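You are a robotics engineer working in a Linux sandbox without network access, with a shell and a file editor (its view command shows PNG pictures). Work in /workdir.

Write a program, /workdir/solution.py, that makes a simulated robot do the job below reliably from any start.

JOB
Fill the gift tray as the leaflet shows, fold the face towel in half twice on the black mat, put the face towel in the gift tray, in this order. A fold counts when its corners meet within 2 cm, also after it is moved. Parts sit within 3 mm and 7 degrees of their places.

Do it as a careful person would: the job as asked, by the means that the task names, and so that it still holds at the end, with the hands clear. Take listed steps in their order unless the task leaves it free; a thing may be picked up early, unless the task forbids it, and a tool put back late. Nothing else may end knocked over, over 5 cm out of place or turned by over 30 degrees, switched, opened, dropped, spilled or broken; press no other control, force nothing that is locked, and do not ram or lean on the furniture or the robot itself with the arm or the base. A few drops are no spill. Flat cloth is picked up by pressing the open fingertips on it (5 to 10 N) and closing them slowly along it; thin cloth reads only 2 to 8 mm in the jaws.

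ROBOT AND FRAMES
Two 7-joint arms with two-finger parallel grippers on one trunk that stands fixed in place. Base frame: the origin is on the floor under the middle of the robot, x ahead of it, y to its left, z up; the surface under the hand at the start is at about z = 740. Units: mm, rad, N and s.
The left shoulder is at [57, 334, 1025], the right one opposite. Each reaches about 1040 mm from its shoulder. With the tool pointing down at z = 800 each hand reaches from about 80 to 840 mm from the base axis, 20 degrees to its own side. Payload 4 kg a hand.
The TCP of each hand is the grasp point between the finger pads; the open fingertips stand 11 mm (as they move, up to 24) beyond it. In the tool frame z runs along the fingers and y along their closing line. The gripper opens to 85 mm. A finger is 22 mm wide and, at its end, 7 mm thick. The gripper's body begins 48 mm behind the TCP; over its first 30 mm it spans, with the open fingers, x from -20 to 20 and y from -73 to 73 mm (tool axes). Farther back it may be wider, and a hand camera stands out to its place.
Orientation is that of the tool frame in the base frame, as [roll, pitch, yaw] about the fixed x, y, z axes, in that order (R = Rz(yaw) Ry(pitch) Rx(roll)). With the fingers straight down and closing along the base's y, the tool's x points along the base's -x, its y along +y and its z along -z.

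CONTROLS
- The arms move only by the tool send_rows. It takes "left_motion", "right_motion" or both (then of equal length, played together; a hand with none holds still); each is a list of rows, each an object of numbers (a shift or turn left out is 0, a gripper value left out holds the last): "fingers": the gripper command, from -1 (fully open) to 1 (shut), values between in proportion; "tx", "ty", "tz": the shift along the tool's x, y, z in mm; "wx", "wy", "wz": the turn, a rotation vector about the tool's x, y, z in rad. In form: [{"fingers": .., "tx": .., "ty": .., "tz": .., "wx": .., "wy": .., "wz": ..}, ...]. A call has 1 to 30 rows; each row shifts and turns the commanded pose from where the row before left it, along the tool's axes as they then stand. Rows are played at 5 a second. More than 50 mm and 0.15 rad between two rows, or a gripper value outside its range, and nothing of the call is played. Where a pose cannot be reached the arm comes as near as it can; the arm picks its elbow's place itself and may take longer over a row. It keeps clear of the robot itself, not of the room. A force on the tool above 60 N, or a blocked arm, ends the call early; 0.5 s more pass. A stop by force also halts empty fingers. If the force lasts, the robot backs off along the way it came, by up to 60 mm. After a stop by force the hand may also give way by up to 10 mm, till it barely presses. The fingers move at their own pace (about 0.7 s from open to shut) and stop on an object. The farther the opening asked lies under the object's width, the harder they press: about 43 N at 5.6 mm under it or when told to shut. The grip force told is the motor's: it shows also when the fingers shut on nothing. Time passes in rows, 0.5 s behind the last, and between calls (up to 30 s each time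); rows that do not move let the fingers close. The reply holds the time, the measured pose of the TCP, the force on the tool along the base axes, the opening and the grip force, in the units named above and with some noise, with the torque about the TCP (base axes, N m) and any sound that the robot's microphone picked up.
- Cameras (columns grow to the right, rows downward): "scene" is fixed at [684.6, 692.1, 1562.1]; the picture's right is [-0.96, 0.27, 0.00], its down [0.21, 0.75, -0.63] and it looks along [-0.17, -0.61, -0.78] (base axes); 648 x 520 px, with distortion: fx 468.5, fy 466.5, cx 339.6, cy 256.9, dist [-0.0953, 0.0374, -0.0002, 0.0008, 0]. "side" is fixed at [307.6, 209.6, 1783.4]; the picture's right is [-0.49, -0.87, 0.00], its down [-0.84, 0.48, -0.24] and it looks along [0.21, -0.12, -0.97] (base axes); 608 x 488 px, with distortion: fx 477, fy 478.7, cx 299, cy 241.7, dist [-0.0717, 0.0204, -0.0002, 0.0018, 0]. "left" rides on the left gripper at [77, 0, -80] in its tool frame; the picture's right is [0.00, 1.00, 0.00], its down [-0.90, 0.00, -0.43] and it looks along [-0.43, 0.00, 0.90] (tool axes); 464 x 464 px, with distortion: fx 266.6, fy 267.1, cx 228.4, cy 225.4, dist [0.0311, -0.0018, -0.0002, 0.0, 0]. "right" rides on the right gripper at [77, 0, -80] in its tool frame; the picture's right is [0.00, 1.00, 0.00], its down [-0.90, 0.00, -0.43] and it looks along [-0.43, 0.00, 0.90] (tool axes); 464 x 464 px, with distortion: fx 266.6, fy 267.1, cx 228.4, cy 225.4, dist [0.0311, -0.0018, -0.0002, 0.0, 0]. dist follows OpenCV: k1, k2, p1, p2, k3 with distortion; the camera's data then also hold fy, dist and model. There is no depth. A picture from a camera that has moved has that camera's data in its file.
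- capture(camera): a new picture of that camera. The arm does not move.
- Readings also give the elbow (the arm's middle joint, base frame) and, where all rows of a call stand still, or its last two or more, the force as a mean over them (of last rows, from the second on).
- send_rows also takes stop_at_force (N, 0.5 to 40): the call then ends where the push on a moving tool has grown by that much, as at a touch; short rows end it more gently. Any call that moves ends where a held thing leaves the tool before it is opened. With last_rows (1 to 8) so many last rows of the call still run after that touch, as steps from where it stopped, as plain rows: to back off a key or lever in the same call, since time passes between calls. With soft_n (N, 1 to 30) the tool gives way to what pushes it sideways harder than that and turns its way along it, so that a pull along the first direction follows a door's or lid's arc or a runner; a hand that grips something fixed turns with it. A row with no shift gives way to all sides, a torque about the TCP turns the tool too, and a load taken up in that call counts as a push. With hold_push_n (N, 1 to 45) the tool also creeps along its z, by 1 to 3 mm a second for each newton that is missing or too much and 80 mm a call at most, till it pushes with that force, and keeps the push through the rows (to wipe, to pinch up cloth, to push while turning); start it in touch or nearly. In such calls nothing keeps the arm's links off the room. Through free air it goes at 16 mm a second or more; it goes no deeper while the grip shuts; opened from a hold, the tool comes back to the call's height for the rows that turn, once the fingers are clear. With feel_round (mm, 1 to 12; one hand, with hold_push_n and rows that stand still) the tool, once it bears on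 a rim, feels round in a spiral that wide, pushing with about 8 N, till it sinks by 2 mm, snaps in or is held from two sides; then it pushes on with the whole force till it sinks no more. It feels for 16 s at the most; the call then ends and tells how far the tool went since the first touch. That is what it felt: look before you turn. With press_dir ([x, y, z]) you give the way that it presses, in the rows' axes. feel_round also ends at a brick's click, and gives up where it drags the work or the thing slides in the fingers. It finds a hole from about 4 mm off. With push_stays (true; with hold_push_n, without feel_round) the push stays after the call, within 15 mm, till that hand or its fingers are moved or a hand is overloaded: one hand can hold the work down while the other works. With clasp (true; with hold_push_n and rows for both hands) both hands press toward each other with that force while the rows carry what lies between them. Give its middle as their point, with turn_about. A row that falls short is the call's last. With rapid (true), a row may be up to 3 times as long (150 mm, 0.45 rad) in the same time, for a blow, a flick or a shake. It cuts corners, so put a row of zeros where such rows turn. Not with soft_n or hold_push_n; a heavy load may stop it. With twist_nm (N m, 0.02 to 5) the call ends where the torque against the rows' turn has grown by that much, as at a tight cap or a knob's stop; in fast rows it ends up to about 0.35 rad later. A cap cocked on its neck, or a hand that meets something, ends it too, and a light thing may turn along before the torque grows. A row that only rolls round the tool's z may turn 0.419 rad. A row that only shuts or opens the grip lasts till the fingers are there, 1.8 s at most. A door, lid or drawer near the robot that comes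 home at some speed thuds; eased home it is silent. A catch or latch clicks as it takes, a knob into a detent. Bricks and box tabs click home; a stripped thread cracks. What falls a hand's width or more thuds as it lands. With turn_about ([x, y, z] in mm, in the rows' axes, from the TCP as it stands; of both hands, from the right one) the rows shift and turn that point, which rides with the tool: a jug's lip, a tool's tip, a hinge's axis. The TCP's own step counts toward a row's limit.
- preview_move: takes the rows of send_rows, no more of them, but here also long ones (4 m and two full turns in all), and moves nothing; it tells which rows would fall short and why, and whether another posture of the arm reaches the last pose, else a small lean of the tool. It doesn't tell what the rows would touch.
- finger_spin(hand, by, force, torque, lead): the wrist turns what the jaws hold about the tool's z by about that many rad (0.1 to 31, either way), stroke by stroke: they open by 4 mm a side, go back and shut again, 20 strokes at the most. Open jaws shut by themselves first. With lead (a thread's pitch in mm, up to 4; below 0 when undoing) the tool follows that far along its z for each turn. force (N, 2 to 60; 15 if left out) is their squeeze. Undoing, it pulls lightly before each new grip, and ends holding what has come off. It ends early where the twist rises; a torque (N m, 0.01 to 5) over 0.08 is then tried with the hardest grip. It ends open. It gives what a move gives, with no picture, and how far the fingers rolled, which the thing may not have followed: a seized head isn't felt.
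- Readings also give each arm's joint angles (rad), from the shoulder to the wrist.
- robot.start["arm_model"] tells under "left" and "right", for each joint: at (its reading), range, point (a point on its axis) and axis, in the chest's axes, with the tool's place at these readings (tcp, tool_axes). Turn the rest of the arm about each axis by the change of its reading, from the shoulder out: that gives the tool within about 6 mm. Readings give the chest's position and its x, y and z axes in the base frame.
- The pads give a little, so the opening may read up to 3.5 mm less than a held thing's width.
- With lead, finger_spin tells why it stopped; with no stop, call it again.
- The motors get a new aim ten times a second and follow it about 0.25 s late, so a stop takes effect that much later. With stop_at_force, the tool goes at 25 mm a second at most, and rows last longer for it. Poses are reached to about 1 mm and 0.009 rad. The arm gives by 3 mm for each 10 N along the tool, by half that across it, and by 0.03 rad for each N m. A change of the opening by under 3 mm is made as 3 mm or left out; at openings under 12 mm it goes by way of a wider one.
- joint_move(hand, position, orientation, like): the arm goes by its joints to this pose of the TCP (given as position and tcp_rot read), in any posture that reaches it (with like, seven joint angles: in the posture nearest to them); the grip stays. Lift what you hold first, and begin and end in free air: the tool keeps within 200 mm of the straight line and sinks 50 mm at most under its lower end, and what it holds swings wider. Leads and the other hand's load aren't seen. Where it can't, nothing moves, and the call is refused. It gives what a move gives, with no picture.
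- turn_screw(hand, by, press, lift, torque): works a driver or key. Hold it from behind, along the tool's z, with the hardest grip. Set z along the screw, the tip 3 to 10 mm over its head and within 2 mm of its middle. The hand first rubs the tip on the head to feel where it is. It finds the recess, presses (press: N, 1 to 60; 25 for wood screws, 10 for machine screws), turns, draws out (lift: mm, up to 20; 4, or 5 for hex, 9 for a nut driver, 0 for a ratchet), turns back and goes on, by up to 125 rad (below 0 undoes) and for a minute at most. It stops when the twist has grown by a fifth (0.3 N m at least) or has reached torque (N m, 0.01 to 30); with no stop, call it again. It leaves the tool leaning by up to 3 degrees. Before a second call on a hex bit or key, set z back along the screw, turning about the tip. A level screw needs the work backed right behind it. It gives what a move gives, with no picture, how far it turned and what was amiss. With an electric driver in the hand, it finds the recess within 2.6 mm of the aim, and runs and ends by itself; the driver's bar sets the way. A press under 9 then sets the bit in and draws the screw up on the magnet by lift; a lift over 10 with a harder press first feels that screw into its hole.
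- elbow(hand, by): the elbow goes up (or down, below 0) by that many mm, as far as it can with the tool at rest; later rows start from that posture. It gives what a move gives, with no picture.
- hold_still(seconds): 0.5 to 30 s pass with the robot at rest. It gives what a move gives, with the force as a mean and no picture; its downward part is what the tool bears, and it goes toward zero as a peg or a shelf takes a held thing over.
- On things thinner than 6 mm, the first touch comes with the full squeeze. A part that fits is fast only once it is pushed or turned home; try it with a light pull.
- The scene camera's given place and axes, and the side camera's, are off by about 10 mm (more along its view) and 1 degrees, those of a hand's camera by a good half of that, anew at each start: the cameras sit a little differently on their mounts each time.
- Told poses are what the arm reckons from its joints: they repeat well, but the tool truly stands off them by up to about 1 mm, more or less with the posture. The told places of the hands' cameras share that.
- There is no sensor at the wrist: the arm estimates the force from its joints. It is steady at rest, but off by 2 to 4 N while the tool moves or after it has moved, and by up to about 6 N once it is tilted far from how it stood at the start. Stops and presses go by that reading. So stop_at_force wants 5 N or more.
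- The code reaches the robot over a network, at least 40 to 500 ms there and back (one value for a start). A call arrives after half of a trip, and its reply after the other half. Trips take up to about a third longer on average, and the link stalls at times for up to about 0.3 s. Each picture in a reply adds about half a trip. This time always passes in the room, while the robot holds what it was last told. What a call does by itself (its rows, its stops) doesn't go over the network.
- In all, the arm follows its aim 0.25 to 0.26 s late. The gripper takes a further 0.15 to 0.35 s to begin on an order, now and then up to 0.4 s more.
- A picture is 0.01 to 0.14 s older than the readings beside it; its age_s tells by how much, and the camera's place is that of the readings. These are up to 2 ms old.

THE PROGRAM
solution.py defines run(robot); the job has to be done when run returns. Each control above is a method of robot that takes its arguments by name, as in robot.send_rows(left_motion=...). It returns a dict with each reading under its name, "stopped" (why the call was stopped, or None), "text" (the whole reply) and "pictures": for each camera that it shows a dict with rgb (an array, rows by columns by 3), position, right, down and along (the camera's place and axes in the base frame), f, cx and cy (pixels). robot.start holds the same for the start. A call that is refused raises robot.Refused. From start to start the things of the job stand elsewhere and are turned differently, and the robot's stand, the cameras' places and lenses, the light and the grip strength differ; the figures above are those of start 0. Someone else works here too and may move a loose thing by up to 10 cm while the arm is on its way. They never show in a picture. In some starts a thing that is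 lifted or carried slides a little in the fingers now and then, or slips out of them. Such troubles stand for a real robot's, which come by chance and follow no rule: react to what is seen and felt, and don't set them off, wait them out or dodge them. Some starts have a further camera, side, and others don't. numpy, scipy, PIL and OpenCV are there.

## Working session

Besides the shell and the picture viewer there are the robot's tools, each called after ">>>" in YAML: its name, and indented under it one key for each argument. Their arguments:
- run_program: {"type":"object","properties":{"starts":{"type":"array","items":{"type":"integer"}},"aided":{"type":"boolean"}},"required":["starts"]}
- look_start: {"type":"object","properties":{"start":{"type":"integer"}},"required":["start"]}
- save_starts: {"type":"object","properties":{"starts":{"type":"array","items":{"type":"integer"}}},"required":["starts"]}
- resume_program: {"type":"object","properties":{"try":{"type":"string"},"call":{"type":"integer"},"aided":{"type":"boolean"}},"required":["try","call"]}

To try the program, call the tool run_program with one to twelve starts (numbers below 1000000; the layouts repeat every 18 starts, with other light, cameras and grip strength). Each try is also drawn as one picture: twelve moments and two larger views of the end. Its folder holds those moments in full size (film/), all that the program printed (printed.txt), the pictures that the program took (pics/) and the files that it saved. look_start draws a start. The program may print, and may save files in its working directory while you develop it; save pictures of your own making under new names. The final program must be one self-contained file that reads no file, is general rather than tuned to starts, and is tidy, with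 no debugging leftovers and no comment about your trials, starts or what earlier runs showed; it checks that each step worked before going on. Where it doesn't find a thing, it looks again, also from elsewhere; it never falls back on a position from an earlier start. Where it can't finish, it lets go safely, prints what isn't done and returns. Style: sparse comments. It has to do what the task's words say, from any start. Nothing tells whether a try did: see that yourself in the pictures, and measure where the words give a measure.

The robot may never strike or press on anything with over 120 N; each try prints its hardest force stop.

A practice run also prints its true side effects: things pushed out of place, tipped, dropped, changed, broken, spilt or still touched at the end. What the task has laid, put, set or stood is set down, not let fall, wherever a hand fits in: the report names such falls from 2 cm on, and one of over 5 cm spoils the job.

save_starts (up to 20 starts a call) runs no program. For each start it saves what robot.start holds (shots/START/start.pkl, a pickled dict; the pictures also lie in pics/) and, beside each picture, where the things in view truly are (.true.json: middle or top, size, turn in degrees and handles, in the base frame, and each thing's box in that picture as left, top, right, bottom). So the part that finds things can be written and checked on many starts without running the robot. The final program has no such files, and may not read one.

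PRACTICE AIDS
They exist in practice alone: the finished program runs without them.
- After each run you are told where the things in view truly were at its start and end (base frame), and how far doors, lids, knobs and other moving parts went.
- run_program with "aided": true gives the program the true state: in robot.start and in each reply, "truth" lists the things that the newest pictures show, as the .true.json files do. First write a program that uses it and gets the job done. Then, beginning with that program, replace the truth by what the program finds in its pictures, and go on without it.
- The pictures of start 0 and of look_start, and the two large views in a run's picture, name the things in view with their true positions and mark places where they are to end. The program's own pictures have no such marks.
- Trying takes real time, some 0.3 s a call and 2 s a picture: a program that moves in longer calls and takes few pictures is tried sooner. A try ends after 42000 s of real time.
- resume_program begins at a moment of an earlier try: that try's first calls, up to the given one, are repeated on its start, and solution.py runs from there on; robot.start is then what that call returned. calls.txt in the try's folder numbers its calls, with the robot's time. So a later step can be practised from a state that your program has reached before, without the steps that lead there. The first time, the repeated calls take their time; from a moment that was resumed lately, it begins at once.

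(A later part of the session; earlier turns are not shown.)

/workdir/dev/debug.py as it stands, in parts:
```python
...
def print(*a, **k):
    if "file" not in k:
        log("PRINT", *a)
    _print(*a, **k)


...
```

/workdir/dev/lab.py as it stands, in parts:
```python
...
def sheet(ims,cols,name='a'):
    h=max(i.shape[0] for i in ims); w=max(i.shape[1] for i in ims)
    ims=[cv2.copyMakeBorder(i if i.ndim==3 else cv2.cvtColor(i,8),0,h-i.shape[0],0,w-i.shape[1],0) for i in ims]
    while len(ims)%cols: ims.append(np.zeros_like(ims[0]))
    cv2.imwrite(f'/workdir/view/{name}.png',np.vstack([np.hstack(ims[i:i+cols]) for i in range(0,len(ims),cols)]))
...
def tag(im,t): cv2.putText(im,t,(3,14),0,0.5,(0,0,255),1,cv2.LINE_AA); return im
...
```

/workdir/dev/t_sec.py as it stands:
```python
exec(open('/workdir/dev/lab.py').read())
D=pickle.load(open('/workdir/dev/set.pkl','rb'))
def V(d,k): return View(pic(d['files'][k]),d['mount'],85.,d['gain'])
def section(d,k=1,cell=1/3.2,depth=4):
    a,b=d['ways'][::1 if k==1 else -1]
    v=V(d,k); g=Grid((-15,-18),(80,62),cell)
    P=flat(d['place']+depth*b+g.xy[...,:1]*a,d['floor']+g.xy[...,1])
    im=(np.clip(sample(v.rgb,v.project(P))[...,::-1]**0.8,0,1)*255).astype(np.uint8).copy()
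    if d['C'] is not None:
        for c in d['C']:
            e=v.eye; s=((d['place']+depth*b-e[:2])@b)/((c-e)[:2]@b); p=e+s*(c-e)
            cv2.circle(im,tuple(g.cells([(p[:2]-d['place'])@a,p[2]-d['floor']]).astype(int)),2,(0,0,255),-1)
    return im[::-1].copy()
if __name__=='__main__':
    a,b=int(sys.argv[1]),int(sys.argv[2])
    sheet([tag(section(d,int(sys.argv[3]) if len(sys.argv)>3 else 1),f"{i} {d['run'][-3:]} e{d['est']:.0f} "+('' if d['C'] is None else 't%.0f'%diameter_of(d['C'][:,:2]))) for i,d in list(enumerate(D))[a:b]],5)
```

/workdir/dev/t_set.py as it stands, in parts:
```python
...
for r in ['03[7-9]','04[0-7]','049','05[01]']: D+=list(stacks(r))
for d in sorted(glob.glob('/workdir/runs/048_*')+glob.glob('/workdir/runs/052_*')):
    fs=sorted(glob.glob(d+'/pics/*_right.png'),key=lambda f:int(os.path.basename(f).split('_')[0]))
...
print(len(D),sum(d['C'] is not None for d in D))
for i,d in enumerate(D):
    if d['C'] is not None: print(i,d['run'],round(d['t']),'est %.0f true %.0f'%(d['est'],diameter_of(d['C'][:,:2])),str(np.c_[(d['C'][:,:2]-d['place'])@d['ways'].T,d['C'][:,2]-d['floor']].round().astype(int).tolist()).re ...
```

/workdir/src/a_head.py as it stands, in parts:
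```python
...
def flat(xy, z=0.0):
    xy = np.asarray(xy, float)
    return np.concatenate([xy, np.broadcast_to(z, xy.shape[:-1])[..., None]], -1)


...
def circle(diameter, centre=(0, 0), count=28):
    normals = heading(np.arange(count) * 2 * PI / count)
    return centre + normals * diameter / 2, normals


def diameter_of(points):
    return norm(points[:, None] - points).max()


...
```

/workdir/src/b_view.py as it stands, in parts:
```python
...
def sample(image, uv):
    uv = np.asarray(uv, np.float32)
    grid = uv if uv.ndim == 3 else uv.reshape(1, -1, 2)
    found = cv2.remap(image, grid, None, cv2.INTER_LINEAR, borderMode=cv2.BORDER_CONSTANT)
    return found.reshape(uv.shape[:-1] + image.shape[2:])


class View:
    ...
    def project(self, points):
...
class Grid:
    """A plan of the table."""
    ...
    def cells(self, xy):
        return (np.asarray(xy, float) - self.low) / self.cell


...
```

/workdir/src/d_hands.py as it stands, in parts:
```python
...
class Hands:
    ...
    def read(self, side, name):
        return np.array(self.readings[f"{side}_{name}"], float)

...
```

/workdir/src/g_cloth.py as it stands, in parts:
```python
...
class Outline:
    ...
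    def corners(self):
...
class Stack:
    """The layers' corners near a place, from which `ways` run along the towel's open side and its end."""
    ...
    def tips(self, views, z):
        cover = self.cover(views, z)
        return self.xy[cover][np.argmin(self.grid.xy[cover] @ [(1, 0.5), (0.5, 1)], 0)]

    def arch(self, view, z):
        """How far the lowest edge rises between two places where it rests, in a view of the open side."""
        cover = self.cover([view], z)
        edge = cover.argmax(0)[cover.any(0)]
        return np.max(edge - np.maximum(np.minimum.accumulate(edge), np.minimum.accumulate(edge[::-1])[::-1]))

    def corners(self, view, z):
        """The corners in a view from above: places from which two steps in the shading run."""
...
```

>>> run_program:
  starts: [220,221,222,223,224,225,226,227,228,229,230,231]

```text
start 220: the program ran to its end; ended at 890 s after 414 calls; force stops 0; side effects: none; picture: runs/053_start220/film.png
truly, at the start (base frame, mm): gift tray middle [593.0, -261.0, 755.0], turned 86.0 degrees; face cream jar middle [729.0, 394.0, 762.0], turned -72.0 degrees; serum bottle middle [526.0, 377.0, 784.0], turned -140.0 degrees; wrapped soap middle [459.0, 387.0, 765.0], turned -97.0 degrees; lip balm middle [574.0, 370.0, 773.0], turned 128.0 degrees; roll-on perfume middle [619.0, 383.0, 780.0], turned -17.0 degrees; face towel middle [605.0, 156.0, 762.0], its own corners [[529.0, 155.0, 745.0], [593.0, 57.0, 747.0], [725.0, 237.0, 745.0], [512.0, 150.0, 764.0]], 30% lying open; black mat top [575.0, 130.0, 742.0], turned 90.0 degrees; gift tray top [625.0, -263.0, 745.0], turned -94.0 degrees; saddle hook middle [506.0, 535.0, 771.0], turned -90.0 degrees; rack post middle [655.0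, 555.0, 818.0], turned 90.0 degrees; saddle hook middle [506.0, 580.0, 771.0], turned -90.0 degrees; hook holder middle [527.0, 580.0, 760.0], turned -90.0 degrees; saddle hook middle [506.0, 625.0, 771.0], turned -90.0 degrees; rack post middle [655.0, 625.0, 818.0], turned 90.0 degrees; lipstick cap middle [440.0, -405.0, 760.0], turned 90.0 degrees
truly, at the end (base frame, mm): gift tray middle [594.0, -261.0, 755.0], turned 86.0 degrees; face cream jar middle [472.0, -320.0, 774.0], turned -135.0 degrees; serum bottle middle [482.0, -179.0, 796.0], turned 157.0 degrees; wrapped soap middle [477.0, -244.0, 777.0], turned -93.0 degrees; lip balm middle [475.0, -276.0, 785.0], turned 65.0 degrees; roll-on perfume middle [479.0, -213.0, 792.0], turned -81.0 degrees; face towel middle [627.0, -266.0, 757.0], its own corners [[716.0, -317.0, 753.0], [710.0, -324.0, 748.0], [710.0, -323.0, 770.0], [713.0, -324.0, 759.0]], 26% lying open; black mat top [575.0, 130.0, 742.0], turned 90.0 degrees; gift tray top [627.0, -263.0, 745.0], turned -94.0 degrees; yellow nail polish middle [506.0, -405.0, 774.0], turned -90.0 degrees; blue nail polish middle [572.0, -405.0, 774.0], turned -90.0 degrees; lipstick cap middle [440.0, -405.0, 760.0], turned 90.0 degrees; beige foundation bottle middle [638.0, -405.0, 776.0], turned -90.0 degrees; teal nail polish middle [572.0, -470.0, 774.0], turned -90.0 degrees; lipstick cap middle [506.0, -470.0, 760.0], turned 90.0 degrees; cream foundation bottle middle [704.0, -405.0, 776.0], turned -90.0 degrees
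wrapped soap: it does not sit in its pocket
Done.

start 221: the program ran to its end; ended at 825 s after 408 calls; force stops 0; side effects: none; picture: runs/053_start221/film.png
truly, at the start (base frame, mm): gift tray middle [580.0, -205.0, 756.0], turned 109.0 degrees; face cream jar middle [484.0, 408.0, 762.0], turned 98.0 degrees; serum bottle middle [702.0, 335.0, 784.0], turned -96.0 degrees; wrapped soap middle [603.0, 354.0, 765.0], turned -63.0 degrees; lip balm middle [546.0, 332.0, 773.0], turned 15.0 degrees; roll-on perfume middle [678.0, 385.0, 780.0], turned 13.0 degrees; face towel middle [546.0, 151.0, 760.0], its own corners [[470.0, 143.0, 745.0], [538.0, 50.0, 746.0], [664.0, 241.0, 745.0], [439.0, 164.0, 769.0]], 31% lying open; black mat top [575.0, 80.0, 742.0], turned 90.0 degrees; gift tray top [610.0, -194.0, 746.0], turned -71.0 degrees; saddle hook middle [506.0, 485.0, 771.0], turned -90.0 degrees; saddle hook middle [506.0, 530.0, 771.0], turned -90.0 degrees; rack post middle [655.0, 505.0, 818.0], turned 90.0 degrees; hook holder middle [527.0, 530.0, 760.0], turned -90.0 degrees; saddle hook middle [506.0, 575.0, 771.0], turned -90.0 degrees; lipstick cap middle [440.0, -455.0, 760.0], turned 90.0 degrees; yellow nail polish middle [506.0, -455.0, 774.0], turned -90.0 degrees
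truly, at the end (base frame, mm): gift tray middle [581.0, -205.0, 756.0], turned 109.0 degrees; face cream jar middle [492.0, -307.0, 774.0], turned 58.0 degrees; serum bottle middle [445.0, -173.0, 798.0], turned -137.0 degrees; wrapped soap middle [467.0, -236.0, 778.0], turned -70.0 degrees; lip balm middle [478.0, -265.0, 786.0], turned -24.0 degrees; roll-on perfume middle [456.0, -206.0, 793.0], turned -28.0 degrees; face towel middle [611.0, -194.0, 759.0], its own corners [[711.0, -216.0, 756.0], [707.0, -205.0, 778.0], [709.0, -221.0, 751.0], [706.0, -200.0, 751.0]], 26% lying open; black mat top [575.0, 80.0, 742.0], turned 90.0 degrees; gift tray top [612.0, -194.0, 746.0], turned -71.0 degrees; yellow nail polish middle [506.0, -455.0, 774.0], turned -90.0 degrees; blue nail polish middle [572.0, -455.0, 774.0], turned -90.0 degrees; saddle hook middle [506.0, 485.0, 771.0], turned -90.0 degrees; saddle hook middle [506.0, 530.0, 771.0], turned -90.0 degrees; lipstick cap middle [440.0, -455.0, 760.0], turned 90.0 degrees; saddle hook middle [506.0, 575.0, 771.0], turned -90.0 degrees; beige foundation bottle middle [638.0, -455.0, 776.0], turned -90.0 degrees
Done.

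start 222: the program ran to its end; ended at 1356 s after 541 calls; force stops 0; side effects: none; picture: runs/053_start222/film.png
truly, at the start (base frame, mm): gift tray middle [542.0, -226.0, 756.0], turned 79.0 degrees; face cream jar middle [562.0, 367.0, 762.0], turned -72.0 degrees; serum bottle middle [466.0, 363.0, 784.0], turned 45.0 degrees; wrapped soap middle [412.0, 354.0, 765.0], turned -11.0 degrees; lip balm middle [621.0, 310.0, 773.0], turned -20.0 degrees; roll-on perfume middle [675.0, 378.0, 780.0], turned -180.0 degrees; face towel middle [520.0, 81.0, 761.0], its own corners [[448.0, 63.0, 745.0], [521.0, -24.0, 748.0], [649.0, 166.0, 746.0], [408.0, 129.0, 762.0]], 35% lying open; black mat top [525.0, 80.0, 742.0], turned 90.0 degrees; gift tray top [574.0, -232.0, 746.0], turned -101.0 degrees; saddle hook middle [456.0, 485.0, 771.0], turned -90.0 degrees; rack post middle [605.0, 505.0, 818.0], turned 90.0 degrees; saddle hook middle [456.0, 530.0, 771.0], turned -90.0 degrees; hook holder middle [478.0, 530.0, 760.0], turned -90.0 degrees
truly, at the end (base frame, mm): gift tray middle [544.0, -227.0, 756.0], turned 79.0 degrees; face cream jar middle [415.0, -272.0, 774.0], turned -112.0 degrees; serum bottle middle [441.0, -133.0, 798.0], turned -26.0 degrees; wrapped soap middle [429.0, -197.0, 778.0], turned -101.0 degrees; lip balm middle [424.0, -228.0, 786.0], turned -90.0 degrees; roll-on perfume middle [435.0, -167.0, 794.0], turned 109.0 degrees; face towel middle [573.0, -235.0, 758.0], its own corners [[643.0, -304.0, 754.0], [647.0, -304.0, 748.0], [639.0, -302.0, 771.0], [651.0, -306.0, 757.0]], 26% lying open; black mat top [525.0, 80.0, 742.0], turned 90.0 degrees; gift tray top [576.0, -233.0, 746.0],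 turned -101.0 degrees; saddle hook middle [456.0, 485.0, 771.0], turned -90.0 degrees; saddle hook middle [456.0, 530.0, 771.0], turned -90.0 degrees; yellow nail polish middle [456.0, -455.0, 774.0], turned -90.0 degrees; blue nail polish middle [522.0, -455.0, 774.0], turned -90.0 degrees; saddle hook middle [456.0, 575.0, 771.0], turned -90.0 degrees; lipstick cap middle [390.0, -455.0, 760.0], turned 90.0 degrees; beige foundation bottle middle [588.0, -455.0, 776.0], turned -90.0 degrees
face cream jar: it slipped out of the fingers
face towel: the fingers did not get hold of the towel
face towel: its corners do not meet
Done.

start 223: the program ran to its end; ended at 897 s after 402 calls; force stops 0; side effects: none; picture: runs/053_start223/film.png
truly, at the start (base frame, mm): gift tray middle [547.0, -275.0, 757.0], turned 43.0 degrees; face cream jar middle [343.0, 90.0, 763.0], turned 162.0 degrees; serum bottle middle [602.0, 237.0, 784.0], turned -104.0 degrees; wrapped soap middle [454.0, 261.0, 765.0], turned 54.0 degrees; lip balm middle [346.0, 259.0, 773.0], turned 58.0 degrees; roll-on perfume middle [540.0, 212.0, 780.0], turned 48.0 degrees; face towel middle [586.0, 7.0, 762.0], its own corners [[522.0, -30.0, 745.0], [625.0, -83.0, 748.0], [653.0, 141.0, 747.0], [523.0, -19.0, 795.0]], 30% lying open; black mat top [525.0, -20.0, 742.0], turned 90.0 degrees; gift tray top [569.0, -299.0, 746.0], turned -137.0 degrees; saddle hook middle [456.0, 385.0, 771.0], turned -90.0 degrees; saddle hook middle [456.0, 430.0, 771.0], turned -90.0 degrees; rack post middle [605.0, 405.0, 818.0], turned 90.0 degrees; hook holder middle [478.0, 430.0, 760.0], turned -90.0 degrees
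truly, at the end (base frame, mm): gift tray middle [547.0, -275.0, 757.0], turned 43.0 degrees; face cream jar middle [418.0, -233.0, 776.0], turned 39.0 degrees; serum bottle middle [522.0, -137.0, 798.0], turned 134.0 degrees; wrapped soap middle [473.0, -182.0, 779.0], turned 43.0 degrees; lip balm middle [450.0, -203.0, 787.0], turned -63.0 degrees; roll-on perfume middle [496.0, -161.0, 794.0], turned -75.0 degrees; face towel middle [577.0, -297.0, 760.0], its own corners [[601.0, -392.0, 762.0], [590.0, -398.0, 775.0], [592.0, -399.0, 752.0], [600.0, -397.0, 755.0]], 26% lying open; black mat top [525.0, -20.0, 742.0], turned 90.0 degrees; gift tray top [569.0, -298.0, 747.0], turned -137.0 degrees; saddle hook middle [456.0, 475.0, 771.0], turned -90.0 degrees; saddle hook middle [456.0, 430.0, 771.0], turned -90.0 degrees; saddle hook middle [456.0, 385.0, 771.0], turned -90.0 degrees; rack post middle [605.0, 475.0, 818.0], turned 90.0 degrees; hook holder middle [478.0, 430.0, 760.0], turned -90.0 degrees; rack post middle [605.0, 405.0, 818.0], turned 90.0 degrees; hook rack sign middle [445.0, 675.0, 766.0], turned -90.0 degrees
Done.

start 224: the program ran to its end; ended at 1709 s after 786 calls; force stops 0; side effects: none; picture: runs/053_start224/film.png
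truly, at the start (base frame, mm): gift tray middle [439.0, -332.0, 756.0], turned -107.0 degrees; face cream jar middle [380.0, 269.0, 762.0], turned 27.0 degrees; serum bottle middle [616.0, 120.0, 784.0], turned 11.0 degrees; wrapped soap middle [568.0, 266.0, 765.0], turned 100.0 degrees; lip balm middle [448.0, 246.0, 773.0], turned 132.0 degrees; roll-on perfume middle [303.0, 209.0, 780.0], turned 67.0 degrees; face towel middle [440.0, 45.0, 761.0], its own corners [[374.0, 8.0, 745.0], [475.0, -53.0, 748.0], [513.0, 172.0, 746.0], [347.0, 8.0, 768.0]], 31% lying open; black mat top [425.0, -20.0, 742.0], turned 90.0 degrees; gift tray top [408.0, -323.0, 746.0], turned 73.0 degrees; gift tray leaflet middle [754.0, -2.0, 873.0], turned -92.0 degrees; cream foundation bottle middle [554.0, -555.0, 776.0], turned -90.0 degrees; beige foundation bottle middle [488.0, -555.0, 776.0], turned -90.0 degrees; blue nail polish middle [422.0, -555.0, 774.0], turned -90.0 degrees; rack post middle [505.0, 405.0, 818.0], turned 90.0 degrees; yellow nail polish middle [356.0, -555.0, 774.0], turned -90.0 degrees; brown foundation bottle middle [554.0, -620.0, 776.0], turned -90.0 degrees
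truly, at the end (base frame, mm): gift tray middle [432.0, -330.0, 756.0], turned -107.0 degrees; face cream jar middle [565.0, -302.0, 775.0], turned 144.0 degrees; serum bottle middle [523.0, -437.0, 796.0], turned 128.0 degrees; wrapped soap middle [542.0, -374.0, 778.0], turned -106.0 degrees; lip balm middle [552.0, -344.0, 787.0], turned -112.0 degrees; roll-on perfume middle [533.0, -404.0, 793.0], turned 139.0 degrees; face towel middle [397.0, -315.0, 759.0], its own corners [[332.0, -233.0, 750.0], [326.0, -237.0, 756.0], [332.0, -239.0, 762.0], [336.0, -243.0, 768.0]], 26% lying open; black mat top [425.0, -20.0, 742.0], turned 90.0 degrees; gift tray top [401.0, -320.0, 746.0], turned 73.0 degrees; cream foundation bottle middle [554.0, -555.0, 776.0], turned -90.0 degrees; beige foundation bottle middle [488.0, -555.0, 776.0], turned -90.0 degrees; saddle hook middle [356.0, 385.0, 771.0], turned -90.0 degrees; brown foundation bottle middle [554.0, -620.0, 776.0], turned -90.0 degrees; saddle hook middle [356.0, 430.0, 771.0], turned -90.0 degrees; blue nail polish middle [422.0, -555.0, 774.0], turned -90.0 degrees; saddle hook middle [356.0, 475.0, 771.0], turned -90.0 degrees
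face towel: its corners do not meet
face towel: its corners do not meet
face towel: its corners do not meet
Done.

start 225: the program ran to its end; ended at 1981 s after 890 calls; force stops 0; side effects: none; picture: runs/053_start225/film.png
truly, at the start (base frame, mm): gift tray middle [443.0, -302.0, 755.0], turned 87.0 degrees; face cream jar middle [435.0, 269.0, 762.0], turned 122.0 degrees; serum bottle middle [241.0, 321.0, 784.0], turned -170.0 degrees; wrapped soap middle [234.0, 43.0, 765.0], turned -174.0 degrees; lip balm middle [339.0, 305.0, 773.0], turned -172.0 degrees; roll-on perfume middle [586.0, 323.0, 780.0], turned -89.0 degrees; face towel middle [431.0, 105.0, 762.0], its own corners [[367.0, 90.0, 745.0], [440.0, 3.0, 748.0], [531.0, 211.0, 746.0], [350.0, 79.0, 782.0]], 30% lying open; black mat top [425.0, 30.0, 742.0], turned 90.0 degrees; gift tray top [476.0, -303.0, 745.0], turned -93.0 degrees; rack post middle [505.0, 455.0, 818.0], turned 90.0 degrees; gift tray leaflet middle [762.0, -69.0, 873.0], turned -86.0 degrees; saddle hook middle [356.0, 435.0, 771.0], turned -90.0 degrees; saddle hook middle [356.0, 480.0, 771.0], turned -90.0 degrees; rack post middle [505.0, 525.0, 818.0], turned 90.0 degrees; hook holder middle [377.0, 480.0, 760.0], turned -90.0 degrees
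truly, at the end (base frame, mm): gift tray middle [445.0, -302.0, 755.0], turned 87.0 degrees; face cream jar middle [325.0, -363.0, 774.0], turned 40.0 degrees; serum bottle middle [331.0, -221.0, 796.0], turned 126.0 degrees; wrapped soap middle [327.0, -288.0, 777.0], turned 87.0 degrees; lip balm middle [326.0, -318.0, 785.0], turned 125.0 degrees; roll-on perfume middle [329.0, -256.0, 792.0], turned -152.0 degrees; face towel middle [478.0, -302.0, 758.0], its own corners [[558.0, -356.0, 766.0], [563.0, -360.0, 760.0], [565.0, -358.0, 754.0], [558.0, -364.0, 748.0]], 26% lying open; black mat top [425.0, 30.0, 742.0], turned 90.0 degrees; gift tray top [478.0, -303.0, 745.0], turned -93.0 degrees; yellow nail polish middle [356.0, -505.0, 774.0], turned -90.0 degrees; blue nail polish middle [422.0, -505.0, 774.0], turned -90.0 degrees; lipstick cap middle [290.0, -505.0, 760.0], turned 90.0 degrees; beige foundation bottle middle [488.0, -505.0, 776.0], turned -90.0 degrees; saddle hook middle [356.0, 435.0, 771.0], turned -90.0 degrees; saddle hook middle [356.0, 480.0, 771.0], turned -90.0 degrees; rack post middle [505.0, 455.0, 818.0], turned 90.0 degrees
face cream jar: the fingers did not close on it alone
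face towel: its corners do not meet
face towel: its corners do not meet
face towel: the towel's corner is not where it was
Done.

start 226: the program ran to its end; ended at 3640 s after 1490 calls; force stops 0; side effects: none; picture: runs/053_start226/film.png
truly, at the start (base frame, mm): gift tray middle [527.0, -235.0, 756.0], turned -165.0 degrees; face cream jar middle [409.0, 390.0, 762.0], turned -123.0 degrees; serum bottle middle [615.0, 351.0, 784.0], turned 48.0 degrees; wrapped soap middle [355.0, 311.0, 765.0], turned 82.0 degrees; lip balm middle [496.0, 352.0, 773.0], turned 157.0 degrees; roll-on perfume middle [707.0, 287.0, 780.0], turned -125.0 degrees; face towel middle [519.0, 146.0, 762.0], its own corners [[440.0, 136.0, 745.0], [519.0, 42.0, 749.0], [629.0, 239.0, 746.0], [433.0, 265.0, 745.0]], 35% lying open; black mat top [525.0, 80.0, 742.0], turned 90.0 degrees; gift tray top [519.0, -204.0, 747.0], turned 15.0 degrees; hook rack sign middle [445.0, 775.0, 766.0], turned -90.0 degrees; notched bar middle [380.0, 775.0, 749.0], turned -90.0 degrees; saddle hook middle [456.0, 575.0, 771.0], turned -90.0 degrees; saddle hook middle [456.0, 530.0, 771.0], turned -90.0 degrees; hook holder middle [477.0, 530.0, 760.0], turned -90.0 degrees; saddle hook middle [456.0, 485.0, 771.0], turned -90.0 degrees; rack post middle [605.0, 575.0, 818.0], turned 90.0 degrees
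truly, at the end (base frame, mm): gift tray middle [523.0, -226.0, 756.0], turned -164.0 degrees; face cream jar middle [620.0, -322.0, 774.0], turned 104.0 degrees; serum bottle middle [484.0, -361.0, 796.0], turned -85.0 degrees; wrapped soap middle [547.0, -342.0, 777.0], turned 16.0 degrees; lip balm middle [577.0, -334.0, 786.0], turned 22.0 degrees; roll-on perfume middle [517.0, -351.0, 792.0], turned 100.0 degrees; face towel middle [515.0, -203.0, 759.0], its own corners [[544.0, -109.0, 774.0], [540.0, -104.0, 763.0], [536.0, -103.0, 754.0], [547.0, -108.0, 750.0]], 26% lying open; black mat top [525.0, 80.0, 742.0], turned 90.0 degrees; gift tray top [514.0, -194.0, 747.0], turned 16.0 degrees; beige foundation bottle middle [588.0, -455.0, 776.0], turned -90.0 degrees; blue nail polish middle [522.0, -455.0, 774.0], turned -90.0 degrees; cream foundation bottle middle [654.0, -455.0, 776.0], turned -90.0 degrees; green nail polish middle [588.0, -520.0, 774.0], turned -90.0 degrees; yellow nail polish middle [456.0, -455.0, 774.0], turned -90.0 degrees; teal nail polish middle [522.0, -520.0, 774.0], turned -90.0 degrees; brown foundation bottle middle [654.0, -520.0, 776.0], turned -90.0 degrees
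face towel: its corners do not meet
face towel: its lowest layer is rucked up
face towel: its lowest layer is rucked up
face towel: its corners do not meet
face towel: its lowest layer is rucked up
face towel: its corners do not meet
face towel: its corners do not meet
Done.

start 227: the program ran to its end; ended at 1473 s after 621 calls; force stops 0; side effects: none; picture: runs/053_start227/film.png
truly, at the start (base frame, mm): gift tray middle [585.0, -238.0, 757.0], turned -12.0 degrees; face cream jar middle [740.0, 304.0, 762.0], turned 93.0 degrees; serum bottle middle [622.0, 272.0, 784.0], turned -59.0 degrees; wrapped soap middle [477.0, 293.0, 765.0], turned -137.0 degrees; lip balm middle [390.0, 252.0, 773.0], turned -176.0 degrees; roll-on perfume middle [674.0, 287.0, 780.0], turned 87.0 degrees; face towel middle [578.0, 121.0, 761.0], its own corners [[500.0, 136.0, 745.0], [549.0, 25.0, 748.0], [707.0, 187.0, 746.0], [473.0, 151.0, 771.0]], 30% lying open; black mat top [575.0, 30.0, 742.0], turned 90.0 degrees; gift tray top [578.0, -269.0, 746.0], turned 168.0 degrees; saddle hook middle [506.0, 435.0, 771.0], turned -90.0 degrees; saddle hook middle [506.0, 480.0, 771.0], turned -90.0 degrees; rack post middle [655.0, 455.0, 818.0], turned 90.0 degrees; hook holder middle [527.0, 480.0, 760.0], turned -90.0 degrees; saddle hook middle [506.0, 525.0, 771.0], turned -90.0 degrees; rack post middle [655.0, 525.0, 818.0], turned 90.0 degrees
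truly, at the end (base frame, mm): gift tray middle [584.0, -240.0, 757.0], turned -13.0 degrees; face cream jar middle [545.0, -111.0, 776.0], turned -69.0 degrees; serum bottle middle [683.0, -141.0, 798.0], turned 137.0 degrees; wrapped soap middle [618.0, -127.0, 779.0], turned 167.0 degrees; lip balm middle [588.0, -120.0, 787.0], turned 22.0 degrees; roll-on perfume middle [650.0, -133.0, 794.0], turned -75.0 degrees; face towel middle [580.0, -272.0, 759.0], its own corners [[506.0, -344.0, 761.0], [511.0, -339.0, 775.0], [506.0, -337.0, 750.0], [510.0, -347.0, 751.0]], 26% lying open; black mat top [575.0, 30.0, 742.0], turned 90.0 degrees; gift tray top [577.0, -272.0, 747.0], turned 167.0 degrees; saddle hook middle [506.0, 480.0, 771.0], turned -90.0 degrees; saddle hook middle [506.0, 525.0, 771.0], turned -90.0 degrees; saddle hook middle [506.0, 435.0, 771.0], turned -90.0 degrees; hook holder middle [527.0, 480.0, 760.0], turned -90.0 degrees; gift tray leaflet middle [904.0, -91.0, 873.0], turned -86.0 degrees; rack post middle [655.0, 525.0, 818.0], turned 90.0 degrees; rack post middle [655.0, 455.0, 818.0], turned 90.0 degrees
face towel: its corners do not meet
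face towel: its lowest layer is rucked up
Done.

start 228: the program ran to its end; ended at 658 s after 332 calls; force stops 0; side effects: none; picture: runs/053_start228/film.png
truly, at the start (base frame, mm): gift tray middle [400.0, -268.0, 757.0], turned -171.0 degrees; face cream jar middle [485.0, 308.0, 762.0], turned -137.0 degrees; serum bottle middle [298.0, 220.0, 784.0], turned 176.0 degrees; wrapped soap middle [428.0, 223.0, 765.0], turned 134.0 degrees; lip balm middle [673.0, 164.0, 773.0], turned 19.0 degrees; roll-on perfume middle [355.0, 245.0, 780.0], turned -149.0 degrees; face towel middle [414.0, 48.0, 762.0], its own corners [[325.0, 41.0, 745.0], [392.0, -51.0, 747.0], [558.0, 99.0, 751.0], [332.0, 55.0, 781.0]], 32% lying open; black mat top [425.0, -20.0, 742.0], turned 90.0 degrees; gift tray top [395.0, -236.0, 747.0], turned 9.0 degrees; beige foundation bottle middle [488.0, -555.0, 776.0], turned -90.0 degrees; cream foundation bottle middle [554.0, -555.0, 776.0], turned -90.0 degrees; gift tray leaflet middle [776.0, -88.0, 873.0], turned -100.0 degrees; blue nail polish middle [422.0, -555.0, 774.0], turned -90.0 degrees; rack post middle [505.0, 405.0, 818.0], turned 90.0 degrees; saddle hook middle [356.0, 385.0, 771.0], turned -90.0 degrees; yellow nail polish middle [356.0, -555.0, 774.0], turned -90.0 degrees
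truly, at the end (base frame, mm): gift tray middle [400.0, -266.0, 757.0], turned -171.0 degrees; face cream jar middle [485.0, -372.0, 775.0], turned 98.0 degrees; serum bottle middle [344.0, -396.0, 796.0], turned 4.0 degrees; wrapped soap middle [410.0, -385.0, 777.0], turned 8.0 degrees; lip balm middle [442.0, -380.0, 786.0], turned -107.0 degrees; roll-on perfume middle [379.0, -390.0, 792.0], turned 86.0 degrees; face towel middle [393.0, -234.0, 760.0], its own corners [[435.0, -139.0, 763.0], [431.0, -140.0, 777.0], [439.0, -143.0, 751.0], [429.0, -140.0, 754.0]], 26% lying open; black mat top [425.0, -20.0, 742.0], turned 90.0 degrees; gift tray top [394.0, -234.0, 747.0], turned 9.0 degrees; blue nail polish middle [422.0, -555.0, 774.0], turned -90.0 degrees; beige foundation bottle middle [488.0, -555.0, 776.0], turned -90.0 degrees; yellow nail polish middle [356.0, -555.0, 774.0], turned -90.0 degrees; cream foundation bottle middle [554.0, -555.0, 776.0], turned -90.0 degrees; teal nail polish middle [422.0, -620.0, 774.0], turned -90.0 degrees; lipstick cap middle [290.0, -555.0, 760.0], turned 90.0 degrees; green nail polish middle [488.0, -620.0, 774.0], turned -90.0 degrees
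Done.

start 229: the program ran to its end; ended at 1071 s after 512 calls; force stops 0; side effects: none; picture: runs/053_start229/film.png
truly, at the start (base frame, mm): gift tray middle [568.0, -149.0, 756.0], turned -139.0 degrees; face cream jar middle [534.0, 404.0, 762.0], turned -168.0 degrees; serum bottle middle [838.0, 413.0, 784.0], turned -102.0 degrees; wrapped soap middle [685.0, 434.0, 765.0], turned -159.0 degrees; lip balm middle [734.0, 391.0, 773.0], turned 120.0 degrees; roll-on perfume middle [671.0, 366.0, 780.0], turned 76.0 degrees; face towel middle [570.0, 196.0, 762.0], its own corners [[504.0, 183.0, 745.0], [570.0, 93.0, 749.0], [685.0, 296.0, 746.0], [464.0, 242.0, 755.0]], 33% lying open; black mat top [575.0, 130.0, 742.0], turned 90.0 degrees; gift tray top [546.0, -124.0, 747.0], turned 41.0 degrees; yellow nail polish middle [506.0, -405.0, 774.0], turned -90.0 degrees; blue nail polish middle [572.0, -405.0, 774.0], turned -90.0 degrees; lipstick cap middle [440.0, -405.0, 760.0], turned 90.0 degrees; beige foundation bottle middle [638.0, -405.0, 776.0], turned -90.0 degrees; cream foundation bottle middle [704.0, -405.0, 776.0], turned -90.0 degrees; saddle hook middle [506.0, 625.0, 771.0], turned -90.0 degrees; saddle hook middle [506.0, 580.0, 771.0], turned -90.0 degrees
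truly, at the end (base frame, mm): gift tray middle [566.0, -148.0, 756.0], turned -139.0 degrees; face cream jar middle [694.0, -193.0, 775.0], turned 95.0 degrees; serum bottle middle [588.0, -286.0, 796.0], turned 146.0 degrees; wrapped soap middle [638.0, -243.0, 778.0], turned 41.0 degrees; lip balm middle [661.0, -222.0, 786.0], turned 10.0 degrees; roll-on perfume middle [614.0, -264.0, 793.0], turned -32.0 degrees; face towel middle [546.0, -125.0, 759.0], its own corners [[536.0, -26.0, 770.0], [539.0, -19.0, 756.0], [527.0, -28.0, 754.0], [538.0, -28.0, 751.0]], 27% lying open; black mat top [575.0, 130.0, 742.0], turned 90.0 degrees; gift tray top [545.0, -123.0, 747.0], turned 41.0 degrees; cream foundation bottle middle [704.0, -405.0, 776.0], turned -90.0 degrees; beige foundation bottle middle [638.0, -405.0, 776.0], turned -90.0 degrees; blue nail polish middle [572.0, -405.0, 774.0], turned -90.0 degrees; brown foundation bottle middle [704.0, -470.0, 776.0], turned -90.0 degrees; green nail polish middle [638.0, -470.0, 774.0], turned -90.0 degrees; yellow nail polish middle [506.0, -405.0, 774.0], turned -90.0 degrees; teal nail polish middle [572.0, -470.0, 774.0], turned -90.0 degrees
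face towel: its corners do not meet
Done.

start 230: the program ran to its end; ended at 1012 s after 441 calls; force stops 0; side effects: none; picture: runs/053_start230/film.png
truly, at the start (base frame, mm): gift tray middle [454.0, -187.0, 757.0], turned 143.0 degrees; face cream jar middle [773.0, 271.0, 762.0], turned -3.0 degrees; serum bottle middle [651.0, 351.0, 784.0], turned 66.0 degrees; wrapped soap middle [514.0, 362.0, 765.0], turned -25.0 degrees; lip balm middle [437.0, 340.0, 773.0], turned 6.0 degrees; roll-on perfume middle [282.0, 352.0, 780.0], turned -56.0 degrees; face towel middle [431.0, 173.0, 763.0], its own corners [[375.0, 150.0, 745.0], [455.0, 72.0, 747.0], [509.0, 297.0, 746.0], [366.0, 129.0, 769.0]], 30% lying open; black mat top [425.0, 80.0, 742.0], turned 90.0 degrees; gift tray top [474.0, -161.0, 747.0], turned -37.0 degrees; gift tray leaflet middle [754.0, -19.0, 873.0], turned -86.0 degrees; saddle hook middle [356.0, 575.0, 771.0], turned -90.0 degrees; saddle hook middle [356.0, 530.0, 771.0], turned -90.0 degrees; saddle hook middle [356.0, 485.0, 771.0], turned -90.0 degrees; hook holder middle [378.0, 530.0, 760.0], turned -90.0 degrees; hook rack sign middle [345.0, 775.0, 766.0], turned -90.0 degrees; rack post middle [505.0, 575.0, 818.0], turned 90.0 degrees
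truly, at the end (base frame, mm): gift tray middle [455.0, -186.0, 757.0], turned 143.0 degrees; face cream jar middle [437.0, -321.0, 774.0], turned -115.0 degrees; serum bottle middle [323.0, -235.0, 797.0], turned 45.0 degrees; wrapped soap middle [377.0, -276.0, 778.0], turned -38.0 degrees; lip balm middle [402.0, -294.0, 786.0], turned -16.0 degrees; roll-on perfume middle [352.0, -257.0, 793.0], turned -78.0 degrees; face towel middle [474.0, -159.0, 759.0], its own corners [[570.0, -124.0, 767.0], [573.0, -123.0, 760.0], [566.0, -118.0, 755.0], [568.0, -127.0, 750.0]], 26% lying open; black mat top [425.0, 80.0, 742.0], turned 90.0 degrees; gift tray top [474.0, -160.0, 747.0], turned -37.0 degrees; yellow nail polish middle [356.0, -455.0, 774.0], turned -90.0 degrees; lipstick cap middle [290.0, -455.0, 760.0], turned 90.0 degrees; blue nail polish middle [422.0, -455.0, 774.0], turned -90.0 degrees; beige foundation bottle middle [488.0, -455.0, 776.0], turned -90.0 degrees; lipstick cap middle [356.0, -520.0, 760.0], turned 90.0 degrees; lipstick cap middle [290.0, -520.0, 760.0], turned 90.0 degrees; teal nail polish middle [422.0, -520.0, 774.0], turned -90.0 degrees
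face towel: its corners do not meet
face towel: the fingers did not get hold of the towel
Done.

start 231: the program ran to its end; ended at 1583 s after 674 calls; force stops 0; side effects: none; picture: runs/053_start231/film.png
truly, at the start (base frame, mm): gift tray middle [464.0, -341.0, 756.0], turned 143.0 degrees; face cream jar middle [728.0, 226.0, 762.0], turned 47.0 degrees; serum bottle middle [515.0, 223.0, 784.0], turned -65.0 degrees; wrapped soap middle [350.0, 236.0, 765.0], turned 15.0 degrees; lip balm middle [449.0, 215.0, 773.0], turned -22.0 degrees; roll-on perfume middle [665.0, 137.0, 780.0], turned -144.0 degrees; face towel middle [409.0, 46.0, 760.0], its own corners [[344.0, -9.0, 745.0], [453.0, -49.0, 748.0], [486.0, 183.0, 746.0], [285.0, 39.0, 758.0]], 35% lying open; black mat top [475.0, -20.0, 742.0], turned 90.0 degrees; gift tray top [484.0, -315.0, 746.0], turned -37.0 degrees; rack post middle [555.0, 405.0, 818.0], turned 90.0 degrees; saddle hook middle [406.0, 385.0, 771.0], turned -90.0 degrees; saddle hook middle [406.0, 430.0, 771.0], turned -90.0 degrees; blue nail polish middle [472.0, -555.0, 774.0], turned -90.0 degrees; yellow nail polish middle [406.0, -555.0, 774.0], turned -90.0 degrees; beige foundation bottle middle [538.0, -555.0, 776.0], turned -90.0 degrees; hook holder middle [427.0, 430.0, 760.0], turned -90.0 degrees
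truly, at the end (base frame, mm): gift tray middle [470.0, -340.0, 756.0], turned 142.0 degrees; face cream jar middle [449.0, -474.0, 774.0], turned 39.0 degrees; serum bottle middle [338.0, -387.0, 796.0], turned -73.0 degrees; wrapped soap middle [390.0, -428.0, 777.0], turned -39.0 degrees; lip balm middle [414.0, -447.0, 786.0], turned -30.0 degrees; roll-on perfume middle [365.0, -408.0, 792.0], turned -153.0 degrees; face towel middle [490.0, -318.0, 759.0], its own corners [[583.0, -280.0, 754.0], [581.0, -288.0, 750.0], [579.0, -286.0, 774.0], [587.0, -278.0, 759.0]], 26% lying open; black mat top [475.0, -20.0, 742.0], turned 90.0 degrees; gift tray top [490.0, -315.0, 747.0], turned -38.0 degrees; lipstick cap middle [340.0, -555.0, 760.0], turned 90.0 degrees; yellow nail polish middle [406.0, -555.0, 774.0], turned -90.0 degrees; blue nail polish middle [472.0, -555.0, 774.0], turned -90.0 degrees; lipstick cap middle [340.0, -620.0, 760.0], turned 90.0 degrees; lipstick cap middle [406.0, -620.0, 760.0], turned 90.0 degrees; teal nail polish middle [472.0, -620.0, 774.0], turned -90.0 degrees; beige foundation bottle middle [538.0, -555.0, 776.0], turned -90.0 degrees
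face cream jar: something is in the fingers' way
face towel: its corners do not meet
face towel: its corners do not meet
Done.
```

```bash
cd /workdir && sed -i "s#glob.glob('/workdir/runs/052_\*'))#glob.glob('/workdir/runs/05[23]_*'))#; s#^for i,d in enumerate(D):#for i,d in enumerate(D[:0]):#" dev/t_set.py && python dev/t_set.py && python - <<'EOF'
import sys; __name__='x'
exec(open('/workdir/dev/t_sec.py').read())
def top(d):
    v=V(d,0); g=Grid((-15,-18),(80,62),1/3.2)
    im=(np.clip(sample(v.rgb,v.project(flat(d['place']+g.xy@d['ways'],d['floor']+18)))[...,::-1]**0.8,0,1)*255).astype(np.uint8).copy()
    if d['C'] is not None:
        for c in d['C']: cv2.circle(im,tuple(g.cells((c[:2]-d['place'])@d['ways'].T).astype(int)),2,(0,0,255),-1)
    return im[::-1].copy()
ims=[]
for i in (76,49,45,27,30,37,44,32):
    d=D[i]; ims+=[tag(top(d),f"{i} {d['run'][-3:]} e{d['est']:.0f}"),section(d,1),section(d,2)]
sheet(ims,6)
EOF
```

```text
87 51
```

View /workdir/view/a.png

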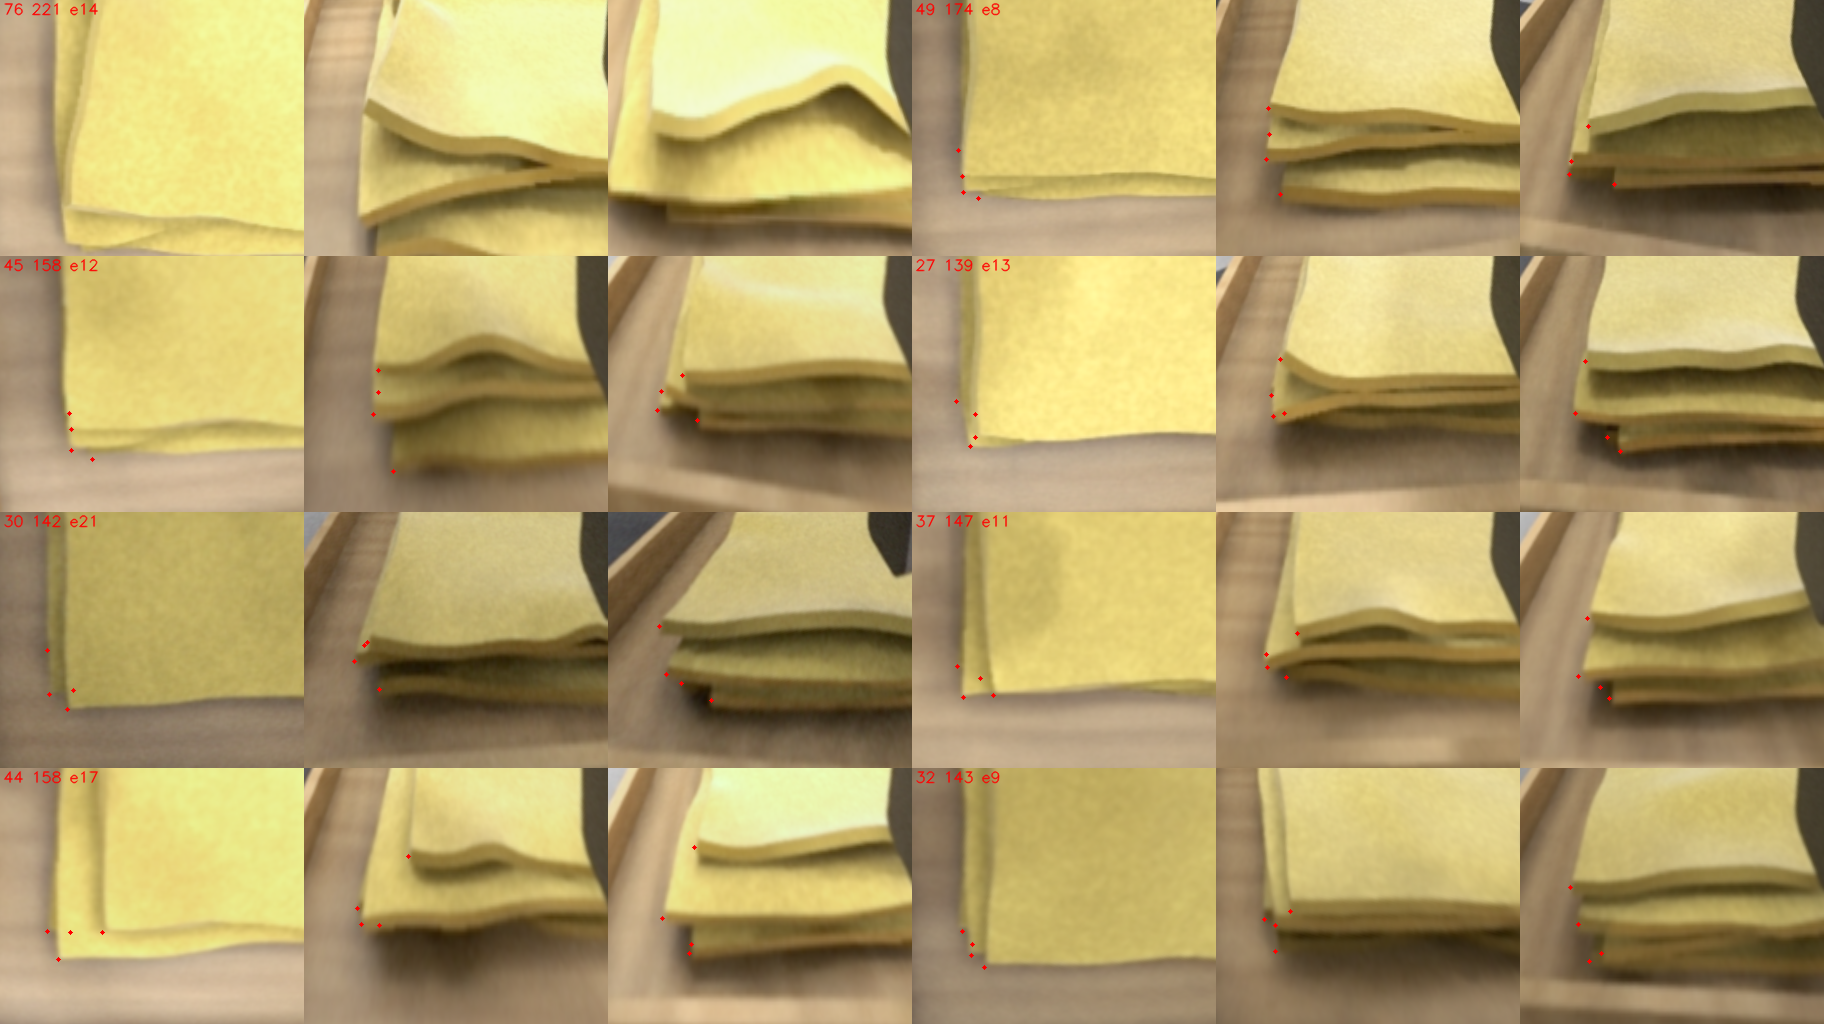

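```bash
cd /workdir && cat > dev/t_step.py <<'EOF'
import sys; __name__='x'
exec(open('/workdir/dev/t_sec.py').read())
TRUE={69:21.6,74:35,75:9,76:21.2,77:12.6,78:12.5,79:11.7,80:9,81:12,82:10.8,83:10.4,84:15,85:9,86:11.7}
def steps(st,views,z):
    found=[]
    for k,view in enumerate(views):
        cover=st.cover([view],z); xy=st.xy
        if k: cover,xy=cover.T,xy.swapaxes(0,1)
        edge=np.minimum.accumulate(np.where(cover.any(0),cover.argmax(0),107))[:62]
        i=np.flatnonzero(edge[:-3]-edge[3:]>=3).max()+1
        found.append(xy[edge[i+2],i])
    return np.array(found)
R=[];ims=[]
for i,d in enumerate(D):
    st=Stack(d['place'],d['ways']); Vs=[V(d,k) for k in range(3)]; z=d['floor']+4
    if st.arch(Vs[1],z)>5.5: continue
    P=np.vstack([st.corners(Vs[0],d['floor']+18),st.tips(Vs[1:],z)]); S=steps(st,Vs[1:],z)
    R.append((i,TRUE.get(i,-1) if d['C'] is None else diameter_of(d['C'][:,:2]),diameter_of(P),diameter_of(np.vstack([P,S[:1]])),diameter_of(np.vstack([P,S[1:]])),diameter_of(np.vstack([P,S]))))
    if R[-1][5]>R[-1][2]+1.5:
      for k in (1,2):
        im=(np.clip(sample(Vs[k].rgb,Vs[k].project(flat(st.xy,z)))[...,::-1],0,1)*255).astype(np.uint8).copy()
        cover=st.cover([Vs[k]],z); im[cover&(cv2.erode(cover.astype(np.uint8),np.ones((3,3)))==0)]//=2
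        im=cv2.resize(im[:80,:80],None,fx=2.4,fy=2.4); px=lambda p:tuple((2.4*st.grid.cells((p[:2]-st.place)@st.ways.T)+1).astype(int))
        cv2.circle(im,px(S[k-1]),4,(255,0,0),1)
        for c in ([] if d['C'] is None else d['C']): cv2.circle(im,px(c),2,(0,0,255),-1)
        ims.append(tag(im[::-1].copy(),str(i)))
print(' | '.join('%d t%.0f e%.0f %.0f %.0f %.0f'%r for r in R if r[5]>r[2]+1.5 or r[1]>r[5]+2))
R=np.array(R); T=R[R[:,1]>0]; print(len(R),[(int((R[:,k]<16).sum()),round(np.mean(T[:,k]-T[:,1]),1),round(np.std(T[:,k]-T[:,1]),1)) for k in (2,3,4,5)])
sheet(ims,8)
EOF
python dev/t_step.py
```

```text
0 t12 e14 14 16 16 | 9 t14 e11 11 11 11 | 10 t10 e8 8 8 8 | 32 t13 e9 9 11 11 | 36 t13 e14 16 14 16 | 37 t14 e11 11 11 11 | 45 t16 e12 12 12 12 | 49 t16 e8 8 9 9 | 53 t-1 e11 17 11 17 | 54 t-1 e15 15 18 18 | 57 t-1 e14 14 17 17 | 59 t-1 e15 15 17 17 | 72 t-1 e11 15 11 15 | 75 t9 e13 13 17 17 | 76 t21 e14 14 14 14 | 80 t9 e8 14 11 16 | 84 t15 e11 11 11 11
74 [(54, np.float64(0.5), np.float64(2.6)), (52, np.float64(0.7), np.float64(2.7)), (49, np.float64(0.7), np.float64(2.7)), (46, np.float64(1.0), np.float64(2.9))]
```

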